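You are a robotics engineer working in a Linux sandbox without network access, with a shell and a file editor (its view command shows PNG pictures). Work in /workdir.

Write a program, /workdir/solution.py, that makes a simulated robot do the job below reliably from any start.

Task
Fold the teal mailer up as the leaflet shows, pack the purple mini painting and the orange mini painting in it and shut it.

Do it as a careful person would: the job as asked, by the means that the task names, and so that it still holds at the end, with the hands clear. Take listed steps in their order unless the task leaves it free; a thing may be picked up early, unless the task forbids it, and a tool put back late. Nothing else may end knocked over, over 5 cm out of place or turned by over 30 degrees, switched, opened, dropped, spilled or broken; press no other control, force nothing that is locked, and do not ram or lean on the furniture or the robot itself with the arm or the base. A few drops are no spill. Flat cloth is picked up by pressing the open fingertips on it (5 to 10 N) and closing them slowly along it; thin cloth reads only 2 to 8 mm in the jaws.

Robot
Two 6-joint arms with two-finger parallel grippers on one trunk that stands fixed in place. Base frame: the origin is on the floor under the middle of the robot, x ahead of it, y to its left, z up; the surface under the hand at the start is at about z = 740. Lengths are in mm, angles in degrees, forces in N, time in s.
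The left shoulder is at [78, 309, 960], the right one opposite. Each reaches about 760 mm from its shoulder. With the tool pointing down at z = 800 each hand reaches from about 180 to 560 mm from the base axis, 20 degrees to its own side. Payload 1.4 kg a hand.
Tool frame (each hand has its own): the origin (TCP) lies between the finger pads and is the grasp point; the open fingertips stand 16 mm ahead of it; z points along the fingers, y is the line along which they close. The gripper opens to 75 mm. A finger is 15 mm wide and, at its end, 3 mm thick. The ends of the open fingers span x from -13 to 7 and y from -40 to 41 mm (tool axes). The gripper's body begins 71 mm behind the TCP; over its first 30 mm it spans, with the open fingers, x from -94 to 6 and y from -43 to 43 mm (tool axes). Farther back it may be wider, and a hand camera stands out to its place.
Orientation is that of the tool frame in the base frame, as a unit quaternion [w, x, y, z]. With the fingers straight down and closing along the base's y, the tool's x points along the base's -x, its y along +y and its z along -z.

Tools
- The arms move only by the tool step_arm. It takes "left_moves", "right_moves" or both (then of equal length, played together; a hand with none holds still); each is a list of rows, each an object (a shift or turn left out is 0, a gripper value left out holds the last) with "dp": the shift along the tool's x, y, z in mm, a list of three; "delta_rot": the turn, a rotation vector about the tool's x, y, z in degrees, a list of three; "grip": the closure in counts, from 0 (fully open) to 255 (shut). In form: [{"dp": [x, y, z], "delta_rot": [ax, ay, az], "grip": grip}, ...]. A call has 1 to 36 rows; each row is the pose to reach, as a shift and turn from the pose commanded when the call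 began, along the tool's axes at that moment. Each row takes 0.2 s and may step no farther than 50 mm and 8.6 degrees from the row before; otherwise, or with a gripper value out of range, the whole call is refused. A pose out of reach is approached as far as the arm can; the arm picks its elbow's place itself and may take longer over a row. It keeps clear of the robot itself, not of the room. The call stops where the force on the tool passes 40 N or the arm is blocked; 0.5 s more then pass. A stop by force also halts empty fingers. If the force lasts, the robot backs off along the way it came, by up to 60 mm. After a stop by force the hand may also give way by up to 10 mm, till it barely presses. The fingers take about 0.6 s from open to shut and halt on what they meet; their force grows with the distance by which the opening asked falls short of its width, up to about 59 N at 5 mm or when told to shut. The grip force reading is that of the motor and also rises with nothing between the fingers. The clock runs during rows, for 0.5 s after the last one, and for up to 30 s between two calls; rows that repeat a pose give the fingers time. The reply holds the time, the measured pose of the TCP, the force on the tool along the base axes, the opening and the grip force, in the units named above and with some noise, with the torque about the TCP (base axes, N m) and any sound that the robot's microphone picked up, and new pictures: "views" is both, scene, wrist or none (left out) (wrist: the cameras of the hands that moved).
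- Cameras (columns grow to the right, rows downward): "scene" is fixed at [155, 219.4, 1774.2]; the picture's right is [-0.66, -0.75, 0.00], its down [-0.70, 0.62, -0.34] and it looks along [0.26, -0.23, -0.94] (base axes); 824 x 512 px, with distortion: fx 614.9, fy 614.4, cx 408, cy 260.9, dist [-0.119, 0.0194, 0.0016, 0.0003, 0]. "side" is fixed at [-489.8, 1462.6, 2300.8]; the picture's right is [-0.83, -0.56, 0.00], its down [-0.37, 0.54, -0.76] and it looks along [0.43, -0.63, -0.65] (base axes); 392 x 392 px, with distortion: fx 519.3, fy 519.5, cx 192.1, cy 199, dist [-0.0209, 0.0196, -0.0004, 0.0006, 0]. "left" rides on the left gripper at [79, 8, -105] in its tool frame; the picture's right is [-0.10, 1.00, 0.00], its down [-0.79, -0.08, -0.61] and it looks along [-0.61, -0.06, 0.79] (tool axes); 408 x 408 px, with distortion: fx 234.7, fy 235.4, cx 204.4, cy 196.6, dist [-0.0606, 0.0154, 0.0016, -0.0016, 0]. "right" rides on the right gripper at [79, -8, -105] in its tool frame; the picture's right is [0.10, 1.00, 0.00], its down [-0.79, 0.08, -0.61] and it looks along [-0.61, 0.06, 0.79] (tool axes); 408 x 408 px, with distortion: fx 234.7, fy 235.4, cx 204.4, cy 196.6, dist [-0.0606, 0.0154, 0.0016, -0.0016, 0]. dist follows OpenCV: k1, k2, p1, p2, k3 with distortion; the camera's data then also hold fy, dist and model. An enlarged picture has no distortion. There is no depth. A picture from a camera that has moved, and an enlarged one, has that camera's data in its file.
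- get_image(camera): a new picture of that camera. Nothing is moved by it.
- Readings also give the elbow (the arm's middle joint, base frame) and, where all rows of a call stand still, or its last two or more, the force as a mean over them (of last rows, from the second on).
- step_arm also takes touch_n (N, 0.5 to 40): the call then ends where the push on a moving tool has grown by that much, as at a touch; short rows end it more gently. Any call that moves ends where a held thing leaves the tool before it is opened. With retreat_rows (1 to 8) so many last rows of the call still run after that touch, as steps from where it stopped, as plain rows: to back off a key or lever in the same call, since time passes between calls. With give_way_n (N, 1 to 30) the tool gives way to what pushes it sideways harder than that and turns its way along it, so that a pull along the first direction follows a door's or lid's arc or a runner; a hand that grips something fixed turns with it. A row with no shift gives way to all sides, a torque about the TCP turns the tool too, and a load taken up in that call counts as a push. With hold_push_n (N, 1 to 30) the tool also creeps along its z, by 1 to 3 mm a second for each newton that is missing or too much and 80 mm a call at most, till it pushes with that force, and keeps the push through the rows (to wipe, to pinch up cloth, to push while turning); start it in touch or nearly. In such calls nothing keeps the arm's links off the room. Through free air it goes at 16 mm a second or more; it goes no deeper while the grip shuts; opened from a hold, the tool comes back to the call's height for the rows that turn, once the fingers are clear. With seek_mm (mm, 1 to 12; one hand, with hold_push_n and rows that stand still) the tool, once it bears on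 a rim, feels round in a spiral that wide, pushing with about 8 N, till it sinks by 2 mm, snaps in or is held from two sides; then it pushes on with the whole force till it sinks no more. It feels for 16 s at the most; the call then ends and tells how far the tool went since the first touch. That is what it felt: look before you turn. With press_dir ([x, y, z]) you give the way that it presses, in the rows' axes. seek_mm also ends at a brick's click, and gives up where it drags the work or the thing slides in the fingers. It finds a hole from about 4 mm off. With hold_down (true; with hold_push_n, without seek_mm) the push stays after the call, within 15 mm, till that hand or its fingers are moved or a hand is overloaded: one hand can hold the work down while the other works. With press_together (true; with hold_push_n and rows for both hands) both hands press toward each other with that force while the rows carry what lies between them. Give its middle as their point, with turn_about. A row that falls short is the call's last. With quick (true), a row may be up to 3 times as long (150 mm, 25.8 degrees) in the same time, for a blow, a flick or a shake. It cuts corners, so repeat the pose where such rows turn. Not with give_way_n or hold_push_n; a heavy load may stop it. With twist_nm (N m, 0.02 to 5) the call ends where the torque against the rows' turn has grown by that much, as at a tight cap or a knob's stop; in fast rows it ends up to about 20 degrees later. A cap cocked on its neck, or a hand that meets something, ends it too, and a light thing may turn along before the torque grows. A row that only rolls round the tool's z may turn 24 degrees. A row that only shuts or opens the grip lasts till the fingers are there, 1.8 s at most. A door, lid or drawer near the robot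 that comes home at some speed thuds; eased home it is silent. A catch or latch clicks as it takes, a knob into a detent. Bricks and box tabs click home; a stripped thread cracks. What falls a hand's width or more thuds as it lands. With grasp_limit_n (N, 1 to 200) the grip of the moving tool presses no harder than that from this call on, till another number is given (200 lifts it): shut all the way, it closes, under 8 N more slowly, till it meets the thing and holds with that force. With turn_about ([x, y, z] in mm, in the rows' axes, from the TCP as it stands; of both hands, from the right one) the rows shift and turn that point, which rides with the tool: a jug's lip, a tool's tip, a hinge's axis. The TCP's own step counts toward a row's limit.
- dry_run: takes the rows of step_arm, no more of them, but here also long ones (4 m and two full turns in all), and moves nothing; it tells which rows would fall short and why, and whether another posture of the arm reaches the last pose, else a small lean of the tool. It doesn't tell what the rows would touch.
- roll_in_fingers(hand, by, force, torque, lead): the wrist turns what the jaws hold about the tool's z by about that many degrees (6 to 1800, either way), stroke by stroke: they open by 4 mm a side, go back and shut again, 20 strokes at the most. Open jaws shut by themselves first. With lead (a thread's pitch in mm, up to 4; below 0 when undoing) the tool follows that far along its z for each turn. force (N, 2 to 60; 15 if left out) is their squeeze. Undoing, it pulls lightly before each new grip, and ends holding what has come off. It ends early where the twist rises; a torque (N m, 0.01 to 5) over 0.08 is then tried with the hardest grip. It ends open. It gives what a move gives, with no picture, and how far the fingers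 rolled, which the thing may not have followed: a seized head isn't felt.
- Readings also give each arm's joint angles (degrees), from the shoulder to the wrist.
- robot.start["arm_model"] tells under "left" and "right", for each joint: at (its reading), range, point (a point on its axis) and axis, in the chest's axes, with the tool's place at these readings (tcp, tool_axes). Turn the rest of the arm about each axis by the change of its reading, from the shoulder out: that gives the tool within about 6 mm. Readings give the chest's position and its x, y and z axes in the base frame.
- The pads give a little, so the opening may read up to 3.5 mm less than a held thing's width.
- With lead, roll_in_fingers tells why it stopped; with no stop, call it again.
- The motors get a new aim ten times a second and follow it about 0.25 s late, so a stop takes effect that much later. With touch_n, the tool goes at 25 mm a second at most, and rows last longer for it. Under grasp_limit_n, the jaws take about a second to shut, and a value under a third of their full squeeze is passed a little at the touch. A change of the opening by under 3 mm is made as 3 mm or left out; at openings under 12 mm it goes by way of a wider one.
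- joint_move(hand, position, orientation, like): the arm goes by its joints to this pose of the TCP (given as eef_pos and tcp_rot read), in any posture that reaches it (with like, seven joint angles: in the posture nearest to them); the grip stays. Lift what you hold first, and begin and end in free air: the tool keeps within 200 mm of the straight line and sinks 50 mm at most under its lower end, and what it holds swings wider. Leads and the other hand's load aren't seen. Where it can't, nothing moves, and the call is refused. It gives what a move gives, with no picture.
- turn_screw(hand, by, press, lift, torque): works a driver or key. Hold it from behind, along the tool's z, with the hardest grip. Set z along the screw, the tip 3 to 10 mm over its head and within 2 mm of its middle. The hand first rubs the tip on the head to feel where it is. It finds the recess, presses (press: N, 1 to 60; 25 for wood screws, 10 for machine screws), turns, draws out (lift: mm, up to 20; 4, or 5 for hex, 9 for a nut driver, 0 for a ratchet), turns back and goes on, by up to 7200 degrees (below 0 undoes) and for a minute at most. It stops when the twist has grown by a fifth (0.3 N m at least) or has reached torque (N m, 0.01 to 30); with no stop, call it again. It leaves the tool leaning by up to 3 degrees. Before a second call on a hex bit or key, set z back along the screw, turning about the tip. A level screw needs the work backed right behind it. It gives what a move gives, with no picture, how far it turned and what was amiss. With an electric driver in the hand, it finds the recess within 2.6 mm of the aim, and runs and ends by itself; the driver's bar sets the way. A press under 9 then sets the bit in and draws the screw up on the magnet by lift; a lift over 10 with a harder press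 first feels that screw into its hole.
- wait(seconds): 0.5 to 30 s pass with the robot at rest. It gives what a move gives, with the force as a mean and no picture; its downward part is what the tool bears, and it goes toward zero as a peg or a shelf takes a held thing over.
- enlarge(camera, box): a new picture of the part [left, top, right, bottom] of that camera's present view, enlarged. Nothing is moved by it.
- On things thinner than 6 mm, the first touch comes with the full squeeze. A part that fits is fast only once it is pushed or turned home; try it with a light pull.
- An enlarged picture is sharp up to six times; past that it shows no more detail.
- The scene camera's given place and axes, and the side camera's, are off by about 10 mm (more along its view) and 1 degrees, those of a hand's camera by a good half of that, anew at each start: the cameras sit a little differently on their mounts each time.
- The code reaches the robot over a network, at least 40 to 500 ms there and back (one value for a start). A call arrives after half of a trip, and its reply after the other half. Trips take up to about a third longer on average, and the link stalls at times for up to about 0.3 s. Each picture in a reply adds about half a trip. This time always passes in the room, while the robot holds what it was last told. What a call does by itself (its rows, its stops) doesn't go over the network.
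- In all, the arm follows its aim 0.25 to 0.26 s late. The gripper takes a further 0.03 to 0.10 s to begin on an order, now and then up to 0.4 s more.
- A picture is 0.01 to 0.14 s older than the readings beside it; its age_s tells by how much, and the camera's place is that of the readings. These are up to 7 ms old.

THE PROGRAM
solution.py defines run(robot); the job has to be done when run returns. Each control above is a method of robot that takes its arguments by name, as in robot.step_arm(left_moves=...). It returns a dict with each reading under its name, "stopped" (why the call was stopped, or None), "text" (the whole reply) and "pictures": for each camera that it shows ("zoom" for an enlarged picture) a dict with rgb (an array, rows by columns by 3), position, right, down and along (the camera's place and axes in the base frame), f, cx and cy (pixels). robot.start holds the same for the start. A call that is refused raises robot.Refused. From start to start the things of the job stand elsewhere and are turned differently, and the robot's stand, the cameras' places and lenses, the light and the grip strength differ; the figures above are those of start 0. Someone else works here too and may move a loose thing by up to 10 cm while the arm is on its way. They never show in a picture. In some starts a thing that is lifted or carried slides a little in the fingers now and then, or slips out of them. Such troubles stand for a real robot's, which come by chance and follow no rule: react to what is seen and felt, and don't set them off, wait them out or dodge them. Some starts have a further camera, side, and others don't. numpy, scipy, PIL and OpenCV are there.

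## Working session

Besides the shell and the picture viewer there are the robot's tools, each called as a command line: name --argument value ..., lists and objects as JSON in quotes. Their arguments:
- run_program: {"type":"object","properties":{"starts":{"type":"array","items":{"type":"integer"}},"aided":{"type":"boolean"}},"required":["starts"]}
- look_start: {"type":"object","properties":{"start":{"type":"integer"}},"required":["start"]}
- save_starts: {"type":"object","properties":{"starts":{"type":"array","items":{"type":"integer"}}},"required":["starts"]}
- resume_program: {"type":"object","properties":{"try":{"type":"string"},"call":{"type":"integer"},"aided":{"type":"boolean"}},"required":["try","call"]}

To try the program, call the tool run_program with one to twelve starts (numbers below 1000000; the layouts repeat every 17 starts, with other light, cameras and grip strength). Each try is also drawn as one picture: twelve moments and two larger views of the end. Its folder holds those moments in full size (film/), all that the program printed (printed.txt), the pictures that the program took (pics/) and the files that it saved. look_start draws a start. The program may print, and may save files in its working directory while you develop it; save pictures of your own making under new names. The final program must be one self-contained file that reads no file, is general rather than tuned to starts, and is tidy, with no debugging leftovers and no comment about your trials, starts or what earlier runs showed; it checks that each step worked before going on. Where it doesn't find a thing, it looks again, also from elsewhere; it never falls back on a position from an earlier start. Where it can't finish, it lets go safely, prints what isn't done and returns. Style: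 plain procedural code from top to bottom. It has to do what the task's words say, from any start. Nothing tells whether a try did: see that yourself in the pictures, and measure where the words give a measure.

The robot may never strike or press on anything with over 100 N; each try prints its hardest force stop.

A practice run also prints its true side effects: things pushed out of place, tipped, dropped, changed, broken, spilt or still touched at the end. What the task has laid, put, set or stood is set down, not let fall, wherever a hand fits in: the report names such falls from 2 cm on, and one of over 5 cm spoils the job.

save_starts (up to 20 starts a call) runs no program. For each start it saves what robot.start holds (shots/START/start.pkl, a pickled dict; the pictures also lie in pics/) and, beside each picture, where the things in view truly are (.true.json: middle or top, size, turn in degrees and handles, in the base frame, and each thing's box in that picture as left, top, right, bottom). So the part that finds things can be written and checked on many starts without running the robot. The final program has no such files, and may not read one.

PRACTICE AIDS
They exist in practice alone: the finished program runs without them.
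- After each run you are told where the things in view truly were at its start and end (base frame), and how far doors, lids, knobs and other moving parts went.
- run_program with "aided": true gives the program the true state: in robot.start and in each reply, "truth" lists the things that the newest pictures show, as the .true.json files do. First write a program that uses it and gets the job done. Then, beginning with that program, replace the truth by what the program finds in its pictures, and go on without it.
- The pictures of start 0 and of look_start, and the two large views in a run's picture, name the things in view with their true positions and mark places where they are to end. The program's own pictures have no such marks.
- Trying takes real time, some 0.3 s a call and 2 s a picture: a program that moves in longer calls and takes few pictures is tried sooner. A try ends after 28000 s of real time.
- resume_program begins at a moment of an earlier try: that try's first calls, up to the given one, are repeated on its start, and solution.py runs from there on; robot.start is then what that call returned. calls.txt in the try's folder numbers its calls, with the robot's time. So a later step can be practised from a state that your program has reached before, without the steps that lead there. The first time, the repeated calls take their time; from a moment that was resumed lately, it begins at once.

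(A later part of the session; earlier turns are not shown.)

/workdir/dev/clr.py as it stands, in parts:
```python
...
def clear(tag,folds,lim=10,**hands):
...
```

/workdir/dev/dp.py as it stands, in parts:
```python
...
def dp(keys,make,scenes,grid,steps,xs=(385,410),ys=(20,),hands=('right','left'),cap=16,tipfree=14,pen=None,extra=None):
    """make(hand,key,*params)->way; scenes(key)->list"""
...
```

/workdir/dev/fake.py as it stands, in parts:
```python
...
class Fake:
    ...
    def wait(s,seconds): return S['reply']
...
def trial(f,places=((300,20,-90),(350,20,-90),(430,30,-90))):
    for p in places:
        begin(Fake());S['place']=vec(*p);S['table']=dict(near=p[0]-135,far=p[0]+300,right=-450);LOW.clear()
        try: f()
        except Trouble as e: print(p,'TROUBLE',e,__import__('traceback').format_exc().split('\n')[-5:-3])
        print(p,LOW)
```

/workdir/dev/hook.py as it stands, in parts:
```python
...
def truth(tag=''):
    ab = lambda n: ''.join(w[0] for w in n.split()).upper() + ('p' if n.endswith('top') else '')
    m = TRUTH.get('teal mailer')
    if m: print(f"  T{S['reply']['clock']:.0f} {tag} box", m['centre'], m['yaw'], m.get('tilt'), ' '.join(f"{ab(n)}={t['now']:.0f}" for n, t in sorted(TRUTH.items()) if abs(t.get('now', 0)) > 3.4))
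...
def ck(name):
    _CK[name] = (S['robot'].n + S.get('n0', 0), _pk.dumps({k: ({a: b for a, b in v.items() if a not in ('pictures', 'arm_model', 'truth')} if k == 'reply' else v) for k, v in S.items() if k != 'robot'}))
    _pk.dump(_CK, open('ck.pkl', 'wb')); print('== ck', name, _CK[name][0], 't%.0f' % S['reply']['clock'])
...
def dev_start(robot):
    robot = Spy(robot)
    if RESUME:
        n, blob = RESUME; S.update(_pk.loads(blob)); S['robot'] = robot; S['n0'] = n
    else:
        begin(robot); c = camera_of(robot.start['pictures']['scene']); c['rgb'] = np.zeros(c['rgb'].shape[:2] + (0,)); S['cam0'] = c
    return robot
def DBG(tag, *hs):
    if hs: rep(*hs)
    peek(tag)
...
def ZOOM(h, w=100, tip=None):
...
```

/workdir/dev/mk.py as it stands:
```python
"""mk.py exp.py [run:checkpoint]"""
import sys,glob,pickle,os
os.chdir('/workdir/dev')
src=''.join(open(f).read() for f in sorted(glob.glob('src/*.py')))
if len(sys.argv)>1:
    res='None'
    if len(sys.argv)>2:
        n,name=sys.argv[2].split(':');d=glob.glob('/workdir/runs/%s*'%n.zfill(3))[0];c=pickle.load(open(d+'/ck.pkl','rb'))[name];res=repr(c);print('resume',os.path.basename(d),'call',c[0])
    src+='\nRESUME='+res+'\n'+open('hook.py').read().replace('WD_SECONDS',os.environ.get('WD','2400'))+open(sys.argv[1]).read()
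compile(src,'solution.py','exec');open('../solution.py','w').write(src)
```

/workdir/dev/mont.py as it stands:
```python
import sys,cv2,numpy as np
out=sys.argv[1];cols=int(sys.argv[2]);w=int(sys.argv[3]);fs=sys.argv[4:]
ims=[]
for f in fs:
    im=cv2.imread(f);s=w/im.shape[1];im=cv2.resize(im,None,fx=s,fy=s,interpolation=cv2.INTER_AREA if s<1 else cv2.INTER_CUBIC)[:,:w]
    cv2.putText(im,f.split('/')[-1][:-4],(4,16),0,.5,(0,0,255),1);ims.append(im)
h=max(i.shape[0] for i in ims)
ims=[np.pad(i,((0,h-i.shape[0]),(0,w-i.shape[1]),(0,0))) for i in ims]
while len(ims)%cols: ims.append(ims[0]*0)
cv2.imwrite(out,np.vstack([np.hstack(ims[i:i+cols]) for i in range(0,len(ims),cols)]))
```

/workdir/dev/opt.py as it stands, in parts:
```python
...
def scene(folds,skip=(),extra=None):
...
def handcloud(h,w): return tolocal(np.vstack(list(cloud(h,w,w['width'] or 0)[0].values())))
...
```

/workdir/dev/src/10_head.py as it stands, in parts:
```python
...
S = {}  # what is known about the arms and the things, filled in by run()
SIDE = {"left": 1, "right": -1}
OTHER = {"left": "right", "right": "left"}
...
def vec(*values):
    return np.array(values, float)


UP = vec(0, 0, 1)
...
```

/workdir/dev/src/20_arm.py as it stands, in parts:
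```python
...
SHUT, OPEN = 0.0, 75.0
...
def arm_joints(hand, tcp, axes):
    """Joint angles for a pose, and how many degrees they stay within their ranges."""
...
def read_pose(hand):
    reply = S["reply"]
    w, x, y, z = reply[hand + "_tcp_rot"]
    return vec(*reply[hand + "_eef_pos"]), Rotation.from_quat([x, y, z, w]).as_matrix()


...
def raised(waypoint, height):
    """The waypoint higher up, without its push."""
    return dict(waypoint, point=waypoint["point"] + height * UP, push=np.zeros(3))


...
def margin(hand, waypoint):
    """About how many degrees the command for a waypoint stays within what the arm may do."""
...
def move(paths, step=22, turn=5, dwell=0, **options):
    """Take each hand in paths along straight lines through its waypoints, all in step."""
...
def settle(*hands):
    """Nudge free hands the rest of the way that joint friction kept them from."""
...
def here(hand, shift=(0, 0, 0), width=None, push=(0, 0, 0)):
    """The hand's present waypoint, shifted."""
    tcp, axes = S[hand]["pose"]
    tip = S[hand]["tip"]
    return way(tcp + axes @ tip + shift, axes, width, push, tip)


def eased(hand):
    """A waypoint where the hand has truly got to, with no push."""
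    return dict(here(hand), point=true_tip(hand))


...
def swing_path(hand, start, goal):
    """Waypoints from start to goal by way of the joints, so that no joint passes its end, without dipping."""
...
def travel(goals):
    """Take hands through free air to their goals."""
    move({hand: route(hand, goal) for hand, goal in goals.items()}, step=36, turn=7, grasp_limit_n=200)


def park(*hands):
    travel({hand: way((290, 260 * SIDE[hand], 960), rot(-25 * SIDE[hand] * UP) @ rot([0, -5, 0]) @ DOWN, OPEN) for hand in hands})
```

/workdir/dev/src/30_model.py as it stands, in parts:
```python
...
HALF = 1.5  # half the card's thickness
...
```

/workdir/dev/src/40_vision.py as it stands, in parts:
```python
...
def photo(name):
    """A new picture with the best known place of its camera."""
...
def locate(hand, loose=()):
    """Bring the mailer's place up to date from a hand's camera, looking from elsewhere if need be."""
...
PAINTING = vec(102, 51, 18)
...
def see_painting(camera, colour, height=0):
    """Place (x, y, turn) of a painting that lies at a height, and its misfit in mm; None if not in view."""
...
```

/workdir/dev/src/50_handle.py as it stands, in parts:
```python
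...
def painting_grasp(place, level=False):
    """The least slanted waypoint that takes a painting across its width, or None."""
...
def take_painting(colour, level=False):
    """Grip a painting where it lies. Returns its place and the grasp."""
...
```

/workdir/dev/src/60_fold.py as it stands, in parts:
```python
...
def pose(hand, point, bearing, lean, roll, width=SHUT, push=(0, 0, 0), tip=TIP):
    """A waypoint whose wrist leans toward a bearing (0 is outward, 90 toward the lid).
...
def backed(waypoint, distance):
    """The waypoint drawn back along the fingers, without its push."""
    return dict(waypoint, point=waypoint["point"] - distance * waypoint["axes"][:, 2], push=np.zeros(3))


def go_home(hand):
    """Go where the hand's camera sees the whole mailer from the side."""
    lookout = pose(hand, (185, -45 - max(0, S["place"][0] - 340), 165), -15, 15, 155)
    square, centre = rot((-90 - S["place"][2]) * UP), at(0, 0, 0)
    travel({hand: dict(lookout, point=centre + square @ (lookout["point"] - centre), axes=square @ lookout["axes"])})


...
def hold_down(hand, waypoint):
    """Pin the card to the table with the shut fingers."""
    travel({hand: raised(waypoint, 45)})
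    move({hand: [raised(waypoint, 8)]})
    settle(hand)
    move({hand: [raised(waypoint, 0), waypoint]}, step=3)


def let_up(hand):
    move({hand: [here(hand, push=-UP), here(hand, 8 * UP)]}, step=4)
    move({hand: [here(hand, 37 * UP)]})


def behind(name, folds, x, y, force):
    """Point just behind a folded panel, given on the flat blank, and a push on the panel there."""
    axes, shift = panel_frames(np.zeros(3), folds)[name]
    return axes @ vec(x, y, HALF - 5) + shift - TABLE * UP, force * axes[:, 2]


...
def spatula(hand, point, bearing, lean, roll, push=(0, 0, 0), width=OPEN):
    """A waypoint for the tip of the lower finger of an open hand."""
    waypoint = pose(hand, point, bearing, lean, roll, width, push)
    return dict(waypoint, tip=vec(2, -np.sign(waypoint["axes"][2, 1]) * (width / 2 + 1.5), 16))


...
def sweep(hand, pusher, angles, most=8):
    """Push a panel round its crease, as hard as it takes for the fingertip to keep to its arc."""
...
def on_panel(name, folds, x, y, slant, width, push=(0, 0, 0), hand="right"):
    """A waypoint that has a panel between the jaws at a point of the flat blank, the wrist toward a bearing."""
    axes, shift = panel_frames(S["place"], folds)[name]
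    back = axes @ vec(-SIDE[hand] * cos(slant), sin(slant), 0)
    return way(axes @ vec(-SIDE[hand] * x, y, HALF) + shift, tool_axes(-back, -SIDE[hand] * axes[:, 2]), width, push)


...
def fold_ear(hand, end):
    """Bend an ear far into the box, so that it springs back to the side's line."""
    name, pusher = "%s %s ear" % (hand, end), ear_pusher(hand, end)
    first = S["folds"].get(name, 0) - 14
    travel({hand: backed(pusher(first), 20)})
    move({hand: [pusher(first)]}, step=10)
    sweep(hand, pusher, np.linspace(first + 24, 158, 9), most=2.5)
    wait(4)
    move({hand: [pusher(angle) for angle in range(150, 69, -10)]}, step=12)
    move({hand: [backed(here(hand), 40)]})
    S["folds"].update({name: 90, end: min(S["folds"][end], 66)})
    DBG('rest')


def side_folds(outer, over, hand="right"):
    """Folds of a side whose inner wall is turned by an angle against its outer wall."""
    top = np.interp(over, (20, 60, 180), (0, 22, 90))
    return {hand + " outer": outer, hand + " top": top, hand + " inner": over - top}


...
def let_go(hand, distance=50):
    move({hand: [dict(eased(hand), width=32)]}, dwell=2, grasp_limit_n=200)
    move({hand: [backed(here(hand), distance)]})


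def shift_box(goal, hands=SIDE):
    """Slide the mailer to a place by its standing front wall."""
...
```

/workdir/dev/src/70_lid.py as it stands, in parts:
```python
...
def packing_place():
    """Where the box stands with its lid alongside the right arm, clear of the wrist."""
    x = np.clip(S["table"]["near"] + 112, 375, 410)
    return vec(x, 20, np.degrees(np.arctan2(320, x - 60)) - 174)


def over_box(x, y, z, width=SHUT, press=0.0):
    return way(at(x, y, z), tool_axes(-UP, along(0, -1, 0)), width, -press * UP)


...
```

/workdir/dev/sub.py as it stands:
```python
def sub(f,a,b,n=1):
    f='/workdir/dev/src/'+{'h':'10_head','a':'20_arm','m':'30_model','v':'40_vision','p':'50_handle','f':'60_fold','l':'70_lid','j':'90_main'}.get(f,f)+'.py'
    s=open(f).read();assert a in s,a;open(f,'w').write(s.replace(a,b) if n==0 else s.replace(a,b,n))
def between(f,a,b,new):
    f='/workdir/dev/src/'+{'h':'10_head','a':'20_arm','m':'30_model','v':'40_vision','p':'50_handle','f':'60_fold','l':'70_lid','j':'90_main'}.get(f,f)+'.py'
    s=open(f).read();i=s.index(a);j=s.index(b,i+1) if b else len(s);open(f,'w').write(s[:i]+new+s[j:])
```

```bash
cd /workdir/dev; cat > o1.py <<'E'
from clr import *
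F={'front':89,'back':90,**{f'{h} {e} ear':90 for h in SIDE for e in ('front','back')},**side_folds(90,180,'left'),**side_folds(90,180,'right')}
for near in (150,298):
  S['table']=dict(near=near); S['place']=packing_place(); print(S['place'])
  for p in ((max(280,near+70),-335,0),(520,-335,0),(450,-400,40),(400,-380,-60)):
    g=painting_grasp(vec(*p),True)
    if g is None: print(p,'no level');continue
    path=swing_path('right',raised(g,24),over_box(270,110,50,50))
    print(p,[int(margin('right',w)) for w in path],[int(w['point'][0]) for w in path])
    for w in path[-4:]: clear('  ',F,lim=25,right=w)
  for a in ((260,60,75),(250,20,88),(240,-4,88),(160,-8,88)): clear(str(a)+' %.0f'%margin('right',over_box(*a,50)),F,lim=25,right=over_box(*a,50))
E
python3 o1.py
```

```text
[ 375.   20. -129.]
(280, -335, 0) [15, 18, 21, 24, 24] [283, 286, 289, 291, 292]
   r m42
   r m42
   r m43
   r m43
(520, -335, 0) [24, 27, 30, 32, 35, 38, 40, 43, 46, 40, 33, 24] [509, 497, 483, 467, 449, 430, 410, 388, 365, 342, 317, 292]
   r m46
   r m49
   r m50
   r m43
(450, -400, 40) [41, 43, 45, 47, 42, 34, 24] [435, 417, 396, 373, 348, 321, 292]
   r m48
   r m50
   r m50
   r m43
(400, -380, -60) [47, 48, 42, 38, 34, 31, 29, 28, 27, 28, 24] [390, 380, 370, 359, 349, 338, 328, 319, 309, 301, 292]
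   r m51
   r m49
   r m46
   r m43
(260, 60, 75) 16 r m42
(250, 20, 88) 11 r m42
(240, -4, 88) 9 r m43 body/RW 24
(160, -8, 88) 21 r m41 body/lid 20 body/flap 20 body/RW 20
[ 410.   20. -132.]
(368, -335, 0) [35, 34, 33, 33, 32] [358, 348, 337, 325, 313]
   r m51
   r m52
   r m52
   r m49
(520, -335, 0) [25, 27, 30, 33, 35, 38, 41, 44, 45, 39, 32] [509, 497, 482, 466, 448, 428, 407, 385, 362, 338, 313]
   r m44
   r m47
   r m50
   r m49
(450, -400, 40) [42, 44, 46, 48, 40, 32] [435, 416, 394, 369, 342, 313]
   r m46 ymin -394
   r m48
   r m50
   r m49
(400, -380, -60) [47, 48, 44, 40, 36, 34, 32, 31, 31, 32, 32] [392, 384, 375, 367, 358, 350, 342, 334, 326, 319, 313]
   r m51
   r m51
   r m51
   r m49
(260, 60, 75) 23 r m47
(250, 20, 88) 18 r m44
(240, -4, 88) 15 r m44 body/RW 24
(160, -8, 88) 30 r m38 body/lid 20 body/flap 20 body/RW 20
```

```bash
cd /workdir/dev; python3 - <<'E'
from sub import *
between('l','def pack(colour',None,'''def round_the_lid(width):
    """Waypoints from behind the lid, round its wing, to over the box."""
    return [over_box(*point, width) for point in ((270, 110, 50), (250, 20, 88), (230, -8, 88), (14, -4, 88))]


def pack(colour, layer):
    """Lay a painting in the box, on as many others as layer says."""
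    rest = 2 * HALF + layer * PAINTING[2] + 5
    take_painting(colour, level=True)
    move({"right": [here("right", 24 * UP)]})
    path = round_the_lid(SHUT)
    move({"right": swing_path("right", here("right"), path[0]) + path[1:]}, step=24)
    settle("right")
    print(see_painting(photo("right"), colour, 83), over_box(14, -4, 88)["point"], S["place"])
    ZOOM("right", 200)
    move({"right": [over_box(14, -4, rest + 3), over_box(14, -4, rest, press=2)]}, step=7)
    ZOOM("right", 200)
    move({"right": [dict(eased("right"), width=59)]}, dwell=2, grasp_limit_n=200)
    move({"right": [here("right", (88 - rest) * UP)]}, step=10)
    print(see_painting(photo("right"), colour, rest - 5))
    ZOOM("right", 200)
    move({"right": round_the_lid(59)[-2::-1]}, step=30)
    truth('packed')
''')
E
cat > x1.py <<'E'
def run(robot):
    dev_start(robot); print(S['table'])
    shift_box(packing_place(),['right']); print(S['place'],S['folds']); ck('topack')
    park('right'); pack('purple',0); ck('purple')
    park('right'); pack('orange',1); ck('orange')
E
cat > fk.py <<'E'
from fake import *
import time
clr.rep=clr.truth=clr.peek=clr.ck=lambda *a:None
def full(): return {'front':89,'back':90,**{f'{h} {e} ear':90 for h in SIDE for e in ('front','back')},**side_folds(90,180,'left'),**side_folds(90,180,'right')}
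def f():
    S['folds']=full()
    for h in SIDE: S[h]['pose']=read_pose(h)
    park('left');go_home('right')
    shift_box(packing_place(),['right']); park('right'); move({'right':round_the_lid(0)})
t=time.time();trial(f,((360,0,-90),(364,20,-91),(376,40,-90)));print(time.time()-t)
E
python3 fk.py; python3 mk.py x1.py 63:side2b
```

```text
(360, 0, -90) {}
(364, 20, -91) {}
(376, 40, -90) {}
0.41481995582580566
resume 063_start11 call 547
```

resume_program --try "063_start11" --call 547 --aided true

```text
start 11: the program ran to its end; ended at 1056 s after 67 calls; force stops 0; side effects: none; picture: runs/064_start11/film.png
truly, at the start (base frame, mm): teal mailer middle [405.0, 61.0, 741.0], turned -70.0 degrees; purple mini painting middle [314.0, -186.0, 749.0], turned -115.0 degrees; teal mailer inside top [409.0, 62.0, 743.0], turned -70.0 degrees; orange mini painting middle [477.0, -279.0, 749.0], turned 2.0 degrees; teal mailer left front ear middle [285.0, 134.0, 741.0], turned to -0.0 degrees (shut 90.0, open 0.0); teal mailer front wall middle [323.0, 30.0, 741.0], turned to 0.0 degrees (shut 90.0, open 0.0); teal mailer left outer wall middle [363.0, 173.0, 741.0], turned to -0.0 degrees (shut 90.0, open 0.0); teal mailer left wall top middle [351.0, 206.0, 741.0], turned to 0.0 degrees (shut 90.0, open 0.0); teal mailer right front ear middle [362.0, -72.0, 741.0], turned to -0.0 degrees (shut 90.0, open 0.0); teal mailer left inner wall middle [339.0, 238.0, 741.0], turned to 0.0 degrees (shut 90.0, open 0.0); teal mailer right inner wall middle [471.0, -117.0, 741.0], turned to 0.0 degrees (shut 90.0, open 0.0); teal mailer left back ear middle [448.0, 194.0, 741.0], turned to 0.0 degrees (shut 90.0, open 0.0); teal mailer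 right wall top middle [459.0, -84.0, 741.0], turned to 0.0 degrees (shut 90.0, open 0.0); teal mailer back wall middle [488.0, 91.0, 741.0], turned to -0.0 degrees (shut 90.0, open 0.0); teal mailer right outer wall middle [447.0, -52.0, 741.0], turned to -0.0 degrees (shut 90.0, open 0.0); teal mailer right back ear middle [524.0, -12.0, 741.0], turned to 0.0 degrees (shut 90.0, open 0.0)
truly, at the end (base frame, mm): teal mailer middle [362.0, 18.0, 741.0], turned -128.0 degrees; purple mini painting middle [351.0, 12.0, 752.0], turned -128.0 degrees; teal mailer inside top [366.0, 15.0, 743.0], turned -128.0 degrees; orange mini painting middle [351.0, 10.0, 770.0], turned 50.0 degrees; teal mailer right lid wing middle [345.0, -96.0, 860.0], turned to -2.8 degrees (shut 90.0, open 0.0); teal mailer right outer wall middle [307.0, -51.0, 773.0], turned to 89.6 degrees (shut 90.0, open 0.0); teal mailer right wall top middle [309.0, -49.0, 805.0], turned to 80.4 degrees (shut 90.0, open 0.0); teal mailer right inner wall middle [312.0, -46.0, 775.0], turned to 98.8 degrees (shut 90.0, open 0.0); teal mailer right front ear middle [285.0, -29.0, 772.0], turned to 89.5 degrees (shut 90.0, open 0.0); teal mailer left wall top middle [415.0, 85.0, 805.0], turned to 81.9 degrees (shut 90.0, open 0.0); teal mailer back wall middle [407.0, -17.0, 773.0], turned to 90.0 degrees (shut 90.0, open 0.0); teal mailer left front ear middle [391.0, 104.0, 772.0], turned to 89.5 degrees (shut 90.0, open 0.0); teal mailer lid middle [406.0, -17.0, 859.0], turned to 0.2 degrees (shut 90.0, open 0.0); teal mailer left lid wing middle [469.0, 61.0, 860.0], turned to 0.1 degrees (shut 90.0, open 0.0); teal mailer front wall middle [318.0, 53.0, 773.0], turned to 89.3 degrees (shut 90.0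, open 0.0); teal mailer left outer wall middle [418.0, 87.0, 773.0], turned to 89.6 degrees (shut 90.0, open 0.0)
truly, parts that move: teal mailer left front ear turns from 90 (shut) to 0 (open) degrees: -0 at the start, -0 to 90.5 on the way, 89.5 at the end; teal mailer front wall turns from 90 (shut) to 0 (open) degrees: 0 at the start, 0 to 89.3 on the way, 89.3 at the end; teal mailer left outer wall turns from 90 (shut) to 0 (open) degrees: -0 at the start, -0 to 90.4 on the way, 89.6 at the end; teal mailer left wall top turns from 90 (shut) to 0 (open) degrees: 0 at the start, 0 to 98.6 on the way, 81.9 at the end; teal mailer right front ear turns from 90 (shut) to 0 (open) degrees: -0 at the start, -0 to 89.5 on the way, 89.5 at the end; teal mailer left inner wall turns from 90 (shut) to 0 (open) degrees: 0 at the start, 0 to 105.8 on the way, 97.4 at the end; teal mailer right inner wall turns from 90 (shut) to 0 (open) degrees: 0 at the start, 0 to 98.8 on the way, 98.8 at the end; teal mailer left back ear turns from 90 (shut) to 0 (open) degrees: 0 at the start, 0 to 90.4 on the way, 89.5 at the end
{'near': np.float64(225.0), 'far': np.float64(750.0), 'right': np.float64(-490.0)}
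  T971 shifted box [364.0, 16.0, 741.0] -129.0 0 BW=90 FW=89 LBE=90 LFE=90 LIW=97 LOW=90 LWTp=82 RFE=90 RIW=99 ROW=90 RWTp=80
[ 370.2   22.2 -128.1] {'right back ear': 90, 'back': np.float64(89.51205893734956), 'front': np.float64(89.8408487557392), 'right front ear': 90, 'left back ear': 90, 'left front ear': 90, 'right outer': 90, 'right top': np.float64(90.0), 'right inner': np.float64(90.0), 'left outer': 90, 'left top': np.float64(90.0), 'left inner': np.float64(90.0), 'lid': np.float64(0.555696350246211)}
== ck topack 557 t971
(array([360. ,  18.7,  52.1]), np.float64(1.1229513852375355)) [358.4  13.7 828. ] [ 370.2   22.2 -128.1]
   t1005 r [15.7 -3.9 86.4] e[ 1.7  0.1 -1.6] o50.5/20.0
   t1009 r [16.4 -3.7  6.8] e[ 2.4  0.3 -1.2] o50.5/20.4
(array([359.1,  20.2,  52.7]), np.float64(1.4589218274082347))
   t1014 r [16.1 -2.5 85.6] e[-0.3  1.2 -1.2] o59.4/0.0
  T1018 packed box [362.0, 18.0, 741.0] -128.0 0 BW=90 FW=89 LBE=90 LFE=90 LIW=97 LOW=90 LWTp=82 RFE=90 RIW=99 ROW=90 RWTp=80
== ck purple 589 t1018
(array([359.6,  17.9,  52. ]), np.float64(2.4652566750964353)) [358.4  13.7 828. ] [ 370.2   22.2 -128.1]
   t1044 r [13.3 -3.4 86.6] e[-0.7  0.6 -1.4] o50.5/19.7
   t1047 r [13.9 -3.4 26.4] e[-0.1  0.6  0.4] o50.5/19.4
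(array([359.3,  19.5,  51.6]), np.float64(1.8935212012194418))
   t1051 r [13.5 -1.  88.4] e[-0.4  2.3 -0. ] o59.4/0.0
  T1056 packed box [362.0, 18.0, 741.0] -128.0 0 BW=90 FW=89 LBE=90 LFE=90 LIW=97 LOW=90 LWTp=82 RFE=90 RIW=99 ROW=90 RWTp=80
== ck orange 614 t1056
```

```bash
cd /workdir/runs/064_start11; python3 /workdir/dev/mont.py /tmp/m.png 3 480 z0[1-6].png
```

```text
(no output)
```

View /tmp/m.png

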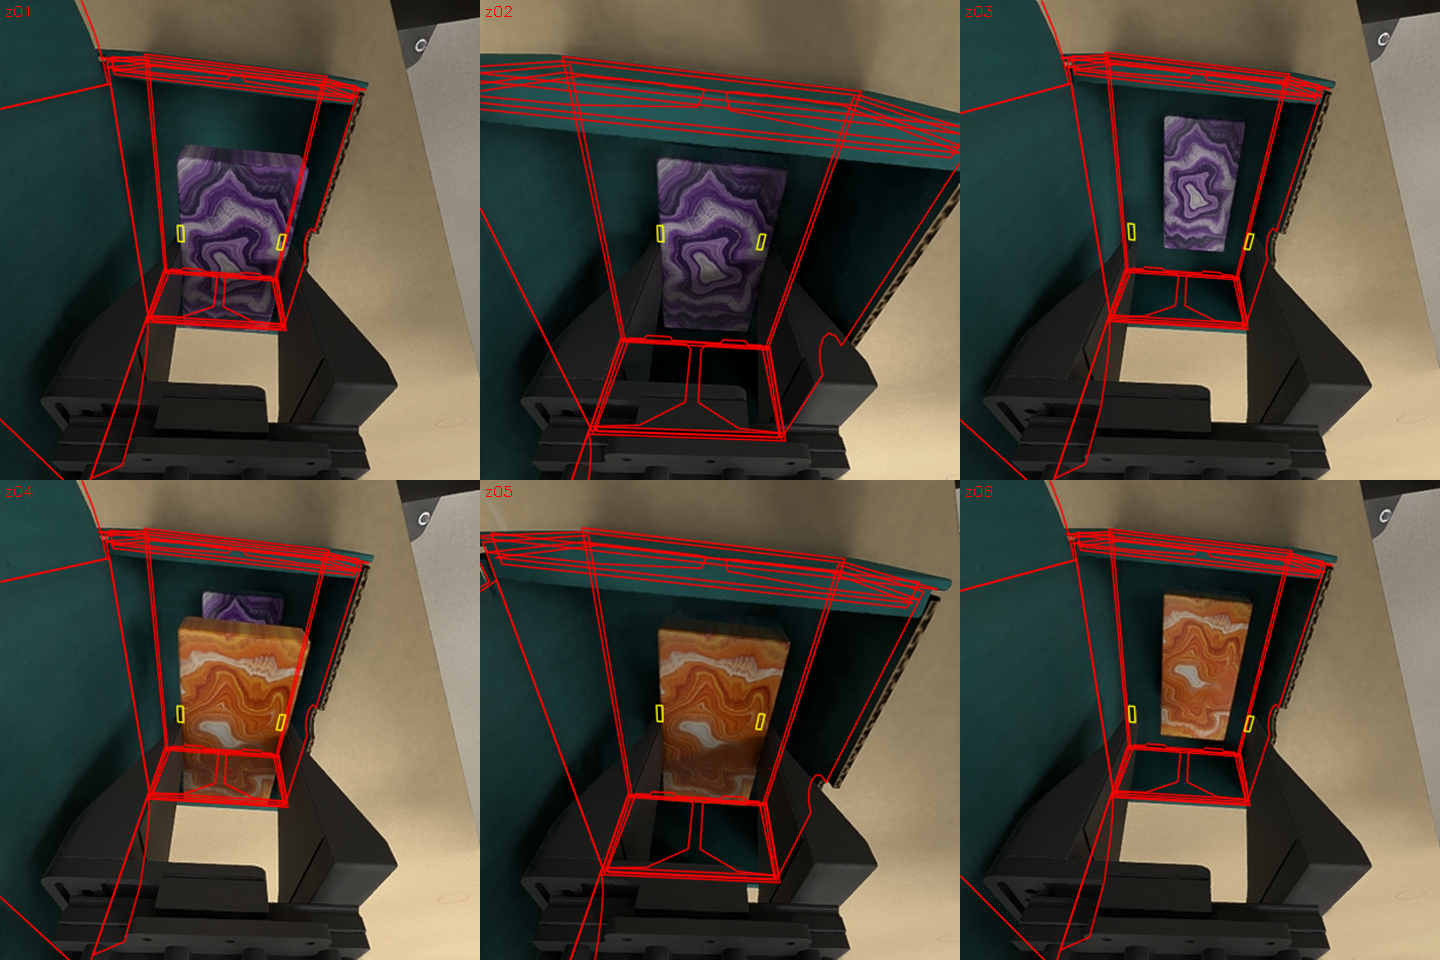

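```bash
cd /workdir/dev; cat > o2.py <<'E'
from dp import *
import sys
F={'front':89,'back':90,**{f'{h} {e} ear':90 for h in SIDE for e in ('front','back')},**side_folds(90,180,'left'),**side_folds(90,180,'right')}
S['place']=vec(366,20,-90)
what=sys.argv[1]
if what=='flap':
    hold=on_panel('lid',F,64,190,20,0,hand='left'); print('hold',[ (S.update(place=vec(x,20,-90)),round(margin('left',on_panel('lid',F,64,190,20,0,hand='left'))))[1] for x in (355,366,380)])
    S['place']=vec(366,20,-90); hc=handcloud('left',hold)
    def make(h,k,b,l,r):
        p,f=behind('flap',dict(F,flap=k),25,228.6+45,1); return pose(h,p,b,l,r,push=f)
    dp([-10,20,50,80,112],make,lambda k:[scene(dict(F,flap=k),extra=hc)],(range(-45,46,15),range(30,91,10),range(-180,61,30)),(15,10,30),xs=(358,376),hands=('right',),pen=.15)
if what=='wing':
    hold=pose('left',(38,-57,42),0,46,-180); print(margin('left',hold)); hc=handcloud('left',hold)
    def make(h,k,b,l,r):
        p,f=behind('right wing',{**F,'right wing':k},77.3+44,176,1); return pose(h,p,b,l,r,push=f)
    dp([-10,25,55,85,110,135,165],make,lambda k:[scene({**F,'flap':63,'right wing':k},extra=hc)],(range(-75,46,15),range(30,91,10),range(-180,61,30)),(15,10,30),xs=(358,376),pen=.15)
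if what=='close':
    hold=pose('left',(85,0,66),0,30,-90); print(margin('left',hold)); hc=handcloud('left',hold)
    G={**F,'right wing':92,'left wing':92}
    def make(h,k,b,l,r):
        p,f=behind('flap',{**G,'lid':k[0],'flap':k[1]},10,228.6+36,1); return pose(h,p,b,l,r,push=f)
    dp([(0,55),(0,90),(25,105),(52,112),(70,106)],make,lambda k:[scene({**G,'lid':k[0],'flap':k[1]},extra=hc)],(range(-75,16,15),range(20,81,10),range(-180,61,30)),(15,10,30),xs=(358,376),pen=.15)
E
(timeout 550 python3 o2.py flap; timeout 300 python3 o2.py close) > /tmp/a.txt 2>&1 & timeout 560 python3 o2.py wing; wait; cat /tmp/a.txt
```

```text
33.17184035023114
-10 [45. 30.  0.] (1,)
25 [ 30.  40. -30.] (7, 14, 'fin/RW')
55 [ 15.  40. -30.] (30, 18, 'fin/RW')
85 [  0.  40. -30.] (39, 18, 'fin/RW')
110 [-15.  40. -30.] (16, 17, 'fin/RW')
135 [-30.  50. -60.] (24, 18, 'body/flap')
165 [-45.  60. -60.] (6, 10, 'body/flap')
hold [20, 20, 20]
-10 [ 15.  80. -90.] (8, 3, 'fin/flap')
20 [  15.   70. -120.] (18, 7, 'fin/flap')
50 [  15.   60. -120.] (29, 14, 'fin/flap')
80 [  15.   50. -120.] (32, 18, 'fin/flap')
112 [  15.   50. -120.] (38, 15, 'fin/flap')
39.8057098884832
(0, 55) [ -45.   30. -180.] (45, 12, 'fin/flap')
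(0, 90) [ -45.   40. -180.] (45, 25, 'fin/flap')
(25, 105) [ -45.   50. -180.] (21, 27, 'fin/flap')
(52, 112) [ -45.   60. -180.] (8, 19, 'fin/flap')
(70, 106) [ -45.   60. -180.] (5, 8, 'fin/flap')
```

```bash
cd /workdir/dev; cat > o3.py <<'E'
from dp import *
import sys
F={'front':89,'back':90,**{f'{h} {e} ear':90 for h in SIDE for e in ('front','back')},**side_folds(90,180,'left'),**side_folds(90,180,'right')}
S['place']=vec(366,20,-90)
what=sys.argv[1]
if what=='wing':
    hold=pose('left',(38,-57,42),0,46,-180); hc=handcloud('left',hold)
    def make(h,k,b,l,r):
        p,f=behind('right wing',{**F,'right wing':k},77.3+44,176,1); return pose(h,p,b,l,r,push=f)
    dp([0,28,55,85,110,135,165],make,lambda k:[scene({**F,'flap':63,'right wing':k},extra=hc)],(range(-60,37,12),range(40,81,8),range(-120,-29,15)),(24,8,15),xs=(358,376),pen=.04)
if what=='close':
    hold=pose('left',(85,0,66),0,30,-90); hc=handcloud('left',hold)
    G={**F,'right wing':92,'left wing':92}
    def make(h,k,b,l,r):
        p,f=behind('flap',{**G,'lid':k[0],'flap':k[1]},10,228.6+36,1); return spatula(h,p,b,l,r,f,width=60)
    dp([(0,55),(0,90),(25,105),(52,112),(70,106)],make,lambda k:[scene({**G,'lid':k[0],'flap':k[1]},extra=hc)],(range(-75,16,15),range(20,81,10),range(-135,-29,15)),(15,10,30),xs=(358,376),pen=.15)
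E
timeout 550 python3 o3.py close > /tmp/a.txt 2>&1 & timeout 560 python3 o3.py wing; wait; cat /tmp/a.txt
```

```text
0 [  12.   64. -120.] (10, 8, 'fin/RW')
28 [   0.   72. -120.] (16, 15, 'fin/RW')
55 [ -12.   72. -120.] (19, 20, 'fin/RW')
85 [ -24.   72. -120.] (22, 27, 'fin/RW')
110 [ -36.   72. -120.] (17, 32, 'fin/RW')
135 [ -48.   72. -120.] (15, 30, 'fin/RW')
165 [ -60.   72. -120.] (16, 16, 'body/flap')
(0, 55) [ -75.   30. -105.] (19, 12, 'fin/flap')
(0, 90) [ -75.   40. -105.] (19, 26, 'fin/flap')
(25, 105) [ -75.   50. -105.] (16, 32, 'fin/flap')
(52, 112) [ -75.   50. -105.] (12, 20, 'fin/flap')
(70, 106) [ -75.   50. -105.] (11, 13, 'fin/flap')
```

```bash
cd /workdir/dev; cat >> src/70_lid.py <<'E'


# ---------------------------------------------------------------- the lid

def wing_pusher(hand):
    def pusher(angle, force=0.0):
        point, push = behind("right wing", {"back": 90, "right wing": angle}, 121, 176, force)
        return pose(hand, point, 12 - .436 * max(angle, 0), np.interp(angle, (0, 28), (64, 72)), -120, push=push)

    return pusher


def flap_pusher(angle, force=0.0):
    point, push = behind("flap", {"back": 90, "flap": angle}, 25, 272, force)
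    lean, roll = (np.interp(angle, (-10, 20, 80), values) for values in ((78, 70, 50), (-100, -120, -120)))
    return pose("right", point, 15, lean, roll, push=push)


def crease(hand, name, pusher, over, rest, most):
    """Bend a panel so far that it springs back to about where it belongs."""
    first = S["folds"].get(name, 0) - 14
    travel({hand: backed(pusher(first), 60)})
    move({hand: [pusher(first)]}, step=12)
    sweep(hand, pusher, np.arange(over, first + 16, -14)[::-1], most)
    wait(4)
    DBG('held', hand)
    move({hand: [pusher(angle) for angle in range(over - 5, rest - 25, -10)]}, step=12)
    move({hand: [backed(here(hand), 60)]})
    S["folds"][name] = rest
    DBG('rest')


def clamp(hand, waypoint, press, distance):
    """Grip a standing panel and press the box on the table by it."""
    travel({hand: backed(waypoint, distance)})
    move({hand: [waypoint]}, step=12)
    move({hand: [dict(waypoint, width=SHUT)]}, dwell=4, grasp_limit_n=40)
    move({hand: [dict(waypoint, width=SHUT, push=-press * UP)]})


def lid_closer(hand):
    """The lower fingertip draws the flap round and down till its edge is behind the front wall."""
    def pusher(angle, force=0.0):
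        lid, flap, radius, lean, width = (np.interp(angle, (30, 85, 110, 130, 166, 177), values) for values in (
            (0, 0, 12, 25, 52, 67), (30, 85, 98, 105, 114, 110), (38, 38, 38, 37, 35, 32), (24, 40, 46, 50, 50, 50),
            (44, 44, 44, 44, 40, 34)))
        point, push = behind("flap", {"back": 90, "lid": lid, "flap": flap}, 8, 228.6 + radius, force)
        return spatula(hand, point, -75, lean, -105, push, width)

    return pusher


def lid_presser(hand):
    """The upper fingertip then takes over on the lid."""
    def pusher(angle, force=0.0):
        point, push = behind("lid", {"back": 90, "lid": angle}, 8, 219, force)
        lower = spatula(hand, point, -75, 50, -105, push, 34)
        return dict(lower, tip=lower["tip"] * (1, -1, 1))

    return pusher


def shut_lid(hand):
    holder, closer, presser = OTHER[hand], lid_closer(hand), lid_presser(hand)
    hold_down(holder, pose(holder, (86, 0, 68), 0, 30, -90, push=(0, 0, -15)))
    DBG('pinned', holder)
    first = S["folds"]["flap"] - 16
    travel({hand: backed(closer(first), 30)})
    move({hand: [closer(first)]}, step=10)
    sweep(hand, closer, np.linspace(first + 24, 130, 7), most=6)
    DBG('130', hand)
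    sweep(hand, closer, np.linspace(136, 166, 6), most=6)
    DBG('166', hand); ZOOM(hand, 150)
    sweep(hand, closer, (170, 174, 177), most=6)
    DBG('177', hand); ZOOM(hand, 150)
    sweep(hand, presser, (68, 74, 80, 86), most=8)
    DBG('86', hand)
    move({hand: [presser(90, 14)]}, step=4, dwell=5)
    DBG('90', hand, holder)
    let_up(hand)
    let_up(holder)
    DBG('rest')
E
cat > x1.py <<'E'
def run(robot):
    dev_start(robot)
    shift_box(vec(366,20,-90),['right']); print(S['place'],S['folds']); ck('back')
    clamp('left',on_panel('lid',S['folds'],62,190,20,44,hand='left'),12,85); DBG('clamp','left')
    crease('right','flap',flap_pusher,112,63,6); ck('flap')
    crease('right','right wing',wing_pusher('right'),160,92,4)
    let_go('left',85); park('left'); go_home('right'); locate('right',['lid','flap','right wing']); print(S['place'],S['folds']); ZOOM('right',200); ck('wing1')
    clamp('right',pose('right',(30,-57,44),0,46,-180,32),14,45); DBG('clamp','right')
    crease('left','left wing',wing_pusher('left'),165,92,4)
    let_go('right',50); park('right'); go_home('left'); locate('left',['lid','flap','left wing']); print(S['place'],S['folds']); ZOOM('left',200); ck('wing2')
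E
cat > fk.py <<'E'
from fake import *
import time
clr.rep=clr.truth=clr.peek=clr.ck=lambda *a:None
def full(): return {'front':89,'back':90,**{f'{h} {e} ear':90 for h in SIDE for e in ('front','back')},**side_folds(90,180,'left'),**side_folds(90,180,'right')}
def f():
    S['folds']=full()
    for h in SIDE: S[h]['pose']=read_pose(h)
    park('left');go_home('right')
    clamp('left',on_panel('lid',S['folds'],62,190,20,44,hand='left'),12,85)
    crease('right','flap',flap_pusher,112,63,6)
    crease('right','right wing',wing_pusher('right'),160,92,4)
    let_go('left',85); park('left'); go_home('right')
    clamp('right',pose('right',(30,-57,44),0,46,-180,32),14,45)
    crease('left','left wing',wing_pusher('left'),165,92,4)
    let_go('right',50); park('right'); go_home('left'); park('left')
    shut_lid('left')
t=time.time();trial(f,((358,0,-90),(364,20,-91),(376,40,-90)));print(time.time()-t)
E
python3 fk.py; python3 mk.py x1.py 64:orange
```

```text
(358, 0, -90) TROUBLE the right arm can't reach a waypoint ['  File "<string>", line 1470, in crease', '  File "<string>", line 383, in travel']
(358, 0, -90) {}
(364, 20, -91) TROUBLE the right arm can't reach a waypoint ['  File "<string>", line 1470, in crease', '  File "<string>", line 383, in travel']
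(364, 20, -91) {}
(376, 40, -90) TROUBLE the right arm can't reach a waypoint ['  File "<string>", line 1470, in crease', '  File "<string>", line 383, in travel']
(376, 40, -90) {}
0.275179386138916
resume 064_start11 call 614
```

```bash
cd /workdir/dev; cat > o1.py <<'E'
from clr import *
F={'front':89,'back':90,**{f'{h} {e} ear':90 for h in SIDE for e in ('front','back')},**side_folds(90,180,'left'),**side_folds(90,180,'right')}
for b,l,r in ((15,78,-100),(15,80,-90),(10,80,-100),(10,75,-100),(8,80,-110),(5,80,-120),(15,85,-100),(12,88,-110),(0,75,-120)):
  o=[]
  for x in (358,376):
    S['place']=vec(x,20,-90)
    for a in (-14,0,10):
      p,f=behind('flap',{'back':90,'flap':a},25,272,1);w=pose('right',p,b,l,r,push=f*(a>-14)*3)
      o+=[round(margin('right',w))]+[round(margin('right',backed(w,60)))]*(a==-14)
  print(b,l,r,o,arm_joints('right',w['point']-w['axes']@w['tip'],w['axes'])[0])
for h in SIDE:
  for x in (358,376):
    S['place']=vec(x,20,-90);w=wing_pusher(h)(-14);print(h,[round(margin(h,backed(w,d))) for d in (0,30,60)],arm_joints(h,w['point']-w['axes']@w['tip'],w['axes'])[0])
E
python3 o1.py
```

```text
15 78 -100 [10, -15, 9, 10, 10, -27, 10, 10] [ 17.  50. -25.  57.  78.  -3.]
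15 80 -90 [8, -20, 8, 8, 8, -30, 8, 8] [ 16.  52. -24.  56.  80.   7.]
10 80 -100 [10, 8, 8, 9, 9, 8, 8, 8] [16. 41. -4. 23. 78. 21.]
10 75 -100 [14, 13, 13, 14, 14, 12, 13, 13] [ 16.  42. -10.  36.  74.  14.]
8 80 -110 [11, 8, 9, 9, 10, 8, 9, 9] [16. 37.  1. 13. 77. 19.]
5 80 -120 [13, 9, 11, 11, 13, 9, 10, 11] [16. 33.  9.  0. 75. 19.]
15 85 -100 [3, -46, 2, 3, 3, -47, 2, 3] [ 16.  50. -20.  48.  85.   1.]
12 88 -110 [2, -52, 0, 0, 2, -57, -1, 0] [ 16.  41.   7. -20.  86.  42.]
0 75 -120 [20, 16, 18, 19, 20, 15, 18, 18] [17. 29. 11.  2. 68. 20.]
left [14, 3, -7] [ -3.  52. -18.  74. -62.  51.]
left [10, -1, -12] [ -2.  57. -27.  78. -62.  51.]
right [24, 14, 3] [  8.  50. -14.  63.  64. -40.]
right [21, 10, -2] [  7.  55. -23.  67.  64. -40.]
```

```bash
cd /workdir/dev; python3 - <<'E'
from sub import *
sub('l','''    lean, roll = (np.interp(angle, (-10, 20, 80), values) for values in ((78, 70, 50), (-100, -120, -120)))
    return pose("right", point, 15, lean, roll, push=push)''','''    slants = (np.interp(angle, (0, 25, 80), values) for values in ((9, 14, 15), (73, 68, 50), (-110, -120, -120)))
    return pose("right", point, *slants, push=push)''')
sub('l','backed(pusher(first), 60)','backed(pusher(first), 20)')
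sub('l','12 - .436 * max(angle, 0)','10 - .425 * max(angle, 0)')
E
python3 fk.py; python3 mk.py x1.py 64:orange
```

```text
(358, 0, -90) {}
(364, 20, -91) {}
(376, 40, -90) {('left', 'travel:383', 'crease:1470'): (2, array([  2.,  58., -30.,  87., -62.,  57.]))}
4.252577304840088
resume 064_start11 call 614
```

resume_program --try "064_start11" --call 614 --aided true

```text
start 11: the program crashed; ended at 1073 s after 10 calls; force stops 0; side effects: gift box front is still touched; gift box right dust is still touched; picture: runs/065_start11/film.png
truly, at the start (base frame, mm): teal mailer middle [405.0, 61.0, 741.0], turned -70.0 degrees; purple mini painting middle [314.0, -186.0, 749.0], turned -115.0 degrees; teal mailer inside top [409.0, 62.0, 743.0], turned -70.0 degrees; orange mini painting middle [477.0, -279.0, 749.0], turned 2.0 degrees; teal mailer left front ear middle [285.0, 134.0, 741.0], turned to -0.0 degrees (shut 90.0, open 0.0); teal mailer front wall middle [323.0, 30.0, 741.0], turned to 0.0 degrees (shut 90.0, open 0.0); teal mailer left outer wall middle [363.0, 173.0, 741.0], turned to -0.0 degrees (shut 90.0, open 0.0); teal mailer left wall top middle [351.0, 206.0, 741.0], turned to 0.0 degrees (shut 90.0, open 0.0); teal mailer right front ear middle [362.0, -72.0, 741.0], turned to -0.0 degrees (shut 90.0, open 0.0); teal mailer left inner wall middle [339.0, 238.0, 741.0], turned to 0.0 degrees (shut 90.0, open 0.0); teal mailer right inner wall middle [471.0, -117.0, 741.0], turned to 0.0 degrees (shut 90.0, open 0.0); teal mailer left back ear middle [448.0, 194.0, 741.0], turned to 0.0 degrees (shut 90.0, open 0.0); teal mailer right wall top middle [459.0, -84.0, 741.0], turned to 0.0 degrees (shut 90.0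, open 0.0); teal mailer back wall middle [488.0, 91.0, 741.0], turned to -0.0 degrees (shut 90.0, open 0.0); teal mailer right outer wall middle [447.0, -52.0, 741.0], turned to -0.0 degrees (shut 90.0, open 0.0); teal mailer right back ear middle [524.0, -12.0, 741.0], turned to 0.0 degrees (shut 90.0, open 0.0)
truly, at the end (base frame, mm): teal mailer middle [220.0, 5.0, 857.0], turned -84.0 degrees; purple mini painting middle [222.0, -19.0, 864.0], turned -82.0 degrees; teal mailer inside top [224.0, 5.0, 859.0], turned -84.0 degrees; orange mini painting middle [224.0, -24.0, 882.0], turned 99.0 degrees; teal mailer right lid wing middle [284.0, -107.0, 963.0], turned to -2.5 degrees (shut 90.0, open 0.0); teal mailer right wall top middle [225.0, -89.0, 907.0], turned to 80.7 degrees (shut 90.0, open 0.0); teal mailer right outer wall middle [227.0, -87.0, 875.0], turned to 89.6 degrees (shut 90.0, open 0.0); teal mailer right inner wall middle [227.0, -81.0, 877.0], turned to 98.5 degrees (shut 90.0, open 0.0); teal mailer left lid wing middle [261.0, 90.0, 993.0], turned to 0.1 degrees (shut 90.0, open 0.0); teal mailer lid middle [272.0, -8.0, 978.0], turned to -3.7 degrees (shut 90.0, open 0.0); teal mailer back wall middle [274.0, 5.0, 893.0], turned to 90.1 degrees (shut 90.0, open 0.0); teal mailer left back ear middle [240.0, 86.0, 902.0], turned to 89.5 degrees (shut 90.0, open 0.0); teal mailer left wall top middle [207.0, 78.0, 933.0], turned to 82.1 degrees (shut 90.0, open 0.0); teal mailer left outer wall middle [209.0, 87.0, 902.0], turned to 89.6 degrees (shut 90.0, open 0.0); teal mailer tuck flap middle [272.0, -21.0, 1060.0], turned to -0.8 degrees (shut 90.0, open 0.0); teal mailer left inner wall middle [209.0, 79.0, 902.0], turned to 97.2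 degrees (shut 90.0, open 0.0)
truly, parts that move: teal mailer left front ear turns from 90 (shut) to 0 (open) degrees: -0 at the start, -0 to 89.5 on the way, 89.5 at the end; teal mailer front wall turns from 90 (shut) to 0 (open) degrees: 0 at the start, 0 to 89.5 on the way, 89.5 at the end; teal mailer left outer wall turns from 90 (shut) to 0 (open) degrees: -0 at the start, -0 to 89.6 on the way, 89.6 at the end; teal mailer left wall top turns from 90 (shut) to 0 (open) degrees: 0 at the start, 0 to 82.1 on the way, 82.1 at the end; teal mailer right front ear turns from 90 (shut) to 0 (open) degrees: -0 at the start, -0 to -0 on the way, -0 at the end; teal mailer left inner wall turns from 90 (shut) to 0 (open) degrees: 0 at the start, 0 to 97.4 on the way, 97.2 at the end; teal mailer right inner wall turns from 90 (shut) to 0 (open) degrees: 0 at the start, 0 to 98.8 on the way, 98.5 at the end; teal mailer left back ear turns from 90 (shut) to 0 (open) degrees: 0 at the start, 0 to 89.5 on the way, 89.5 at the end
Traceback (most recent call last):
  File "solution.py", line 1632, in run
    shift_box(vec(366,20,-90),['right']); print(S['place'],S['folds']); ck('back')
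    ~~~~~~~~~^^^^^^^^^^^^^^^^^^^^^^^^^^^
  File "solution.py", line 1331, in shift_box
    locate(hand, ["front", "back"])
    ~~~~~~^^^^^^^^^^^^^^^^^^^^^^^^^
  File "solution.py", line 765, in locate
    raise Trouble("the mailer was not found")
<run_path>.Trouble: the mailer was not found
```

```bash
cd /workdir/runs/065_start11; tail -11 calls.txt; ls pics film; python3 /workdir/dev/mont.py /tmp/m.png 3 520 pics/*right.png film/0[2-9]*.png
```

```text
614 1056.0 s step_arm
615 1057.2 s step_arm
616 1060.0 s step_arm
617 1061.7 s step_arm
618 1063.3 s step_arm
619 1066.2 s step_arm
620 1068.0 s step_arm
621 1069.3 s step_arm
622 1071.7 s step_arm
623 1071.9 s get_image
624 1072.3 s get_image
film:
00_953s.png
01_953s.png
02_1004s.png
03_1004s.png
04_1004s.png
05_1057s.png
06_1057s.png
07_1072s.png
08_1072s.png
09_1072s.png
10_1073s.png
11_1073s.png

pics:
705_right.json
705_right.png
706_scene.json
706_scene.png
```

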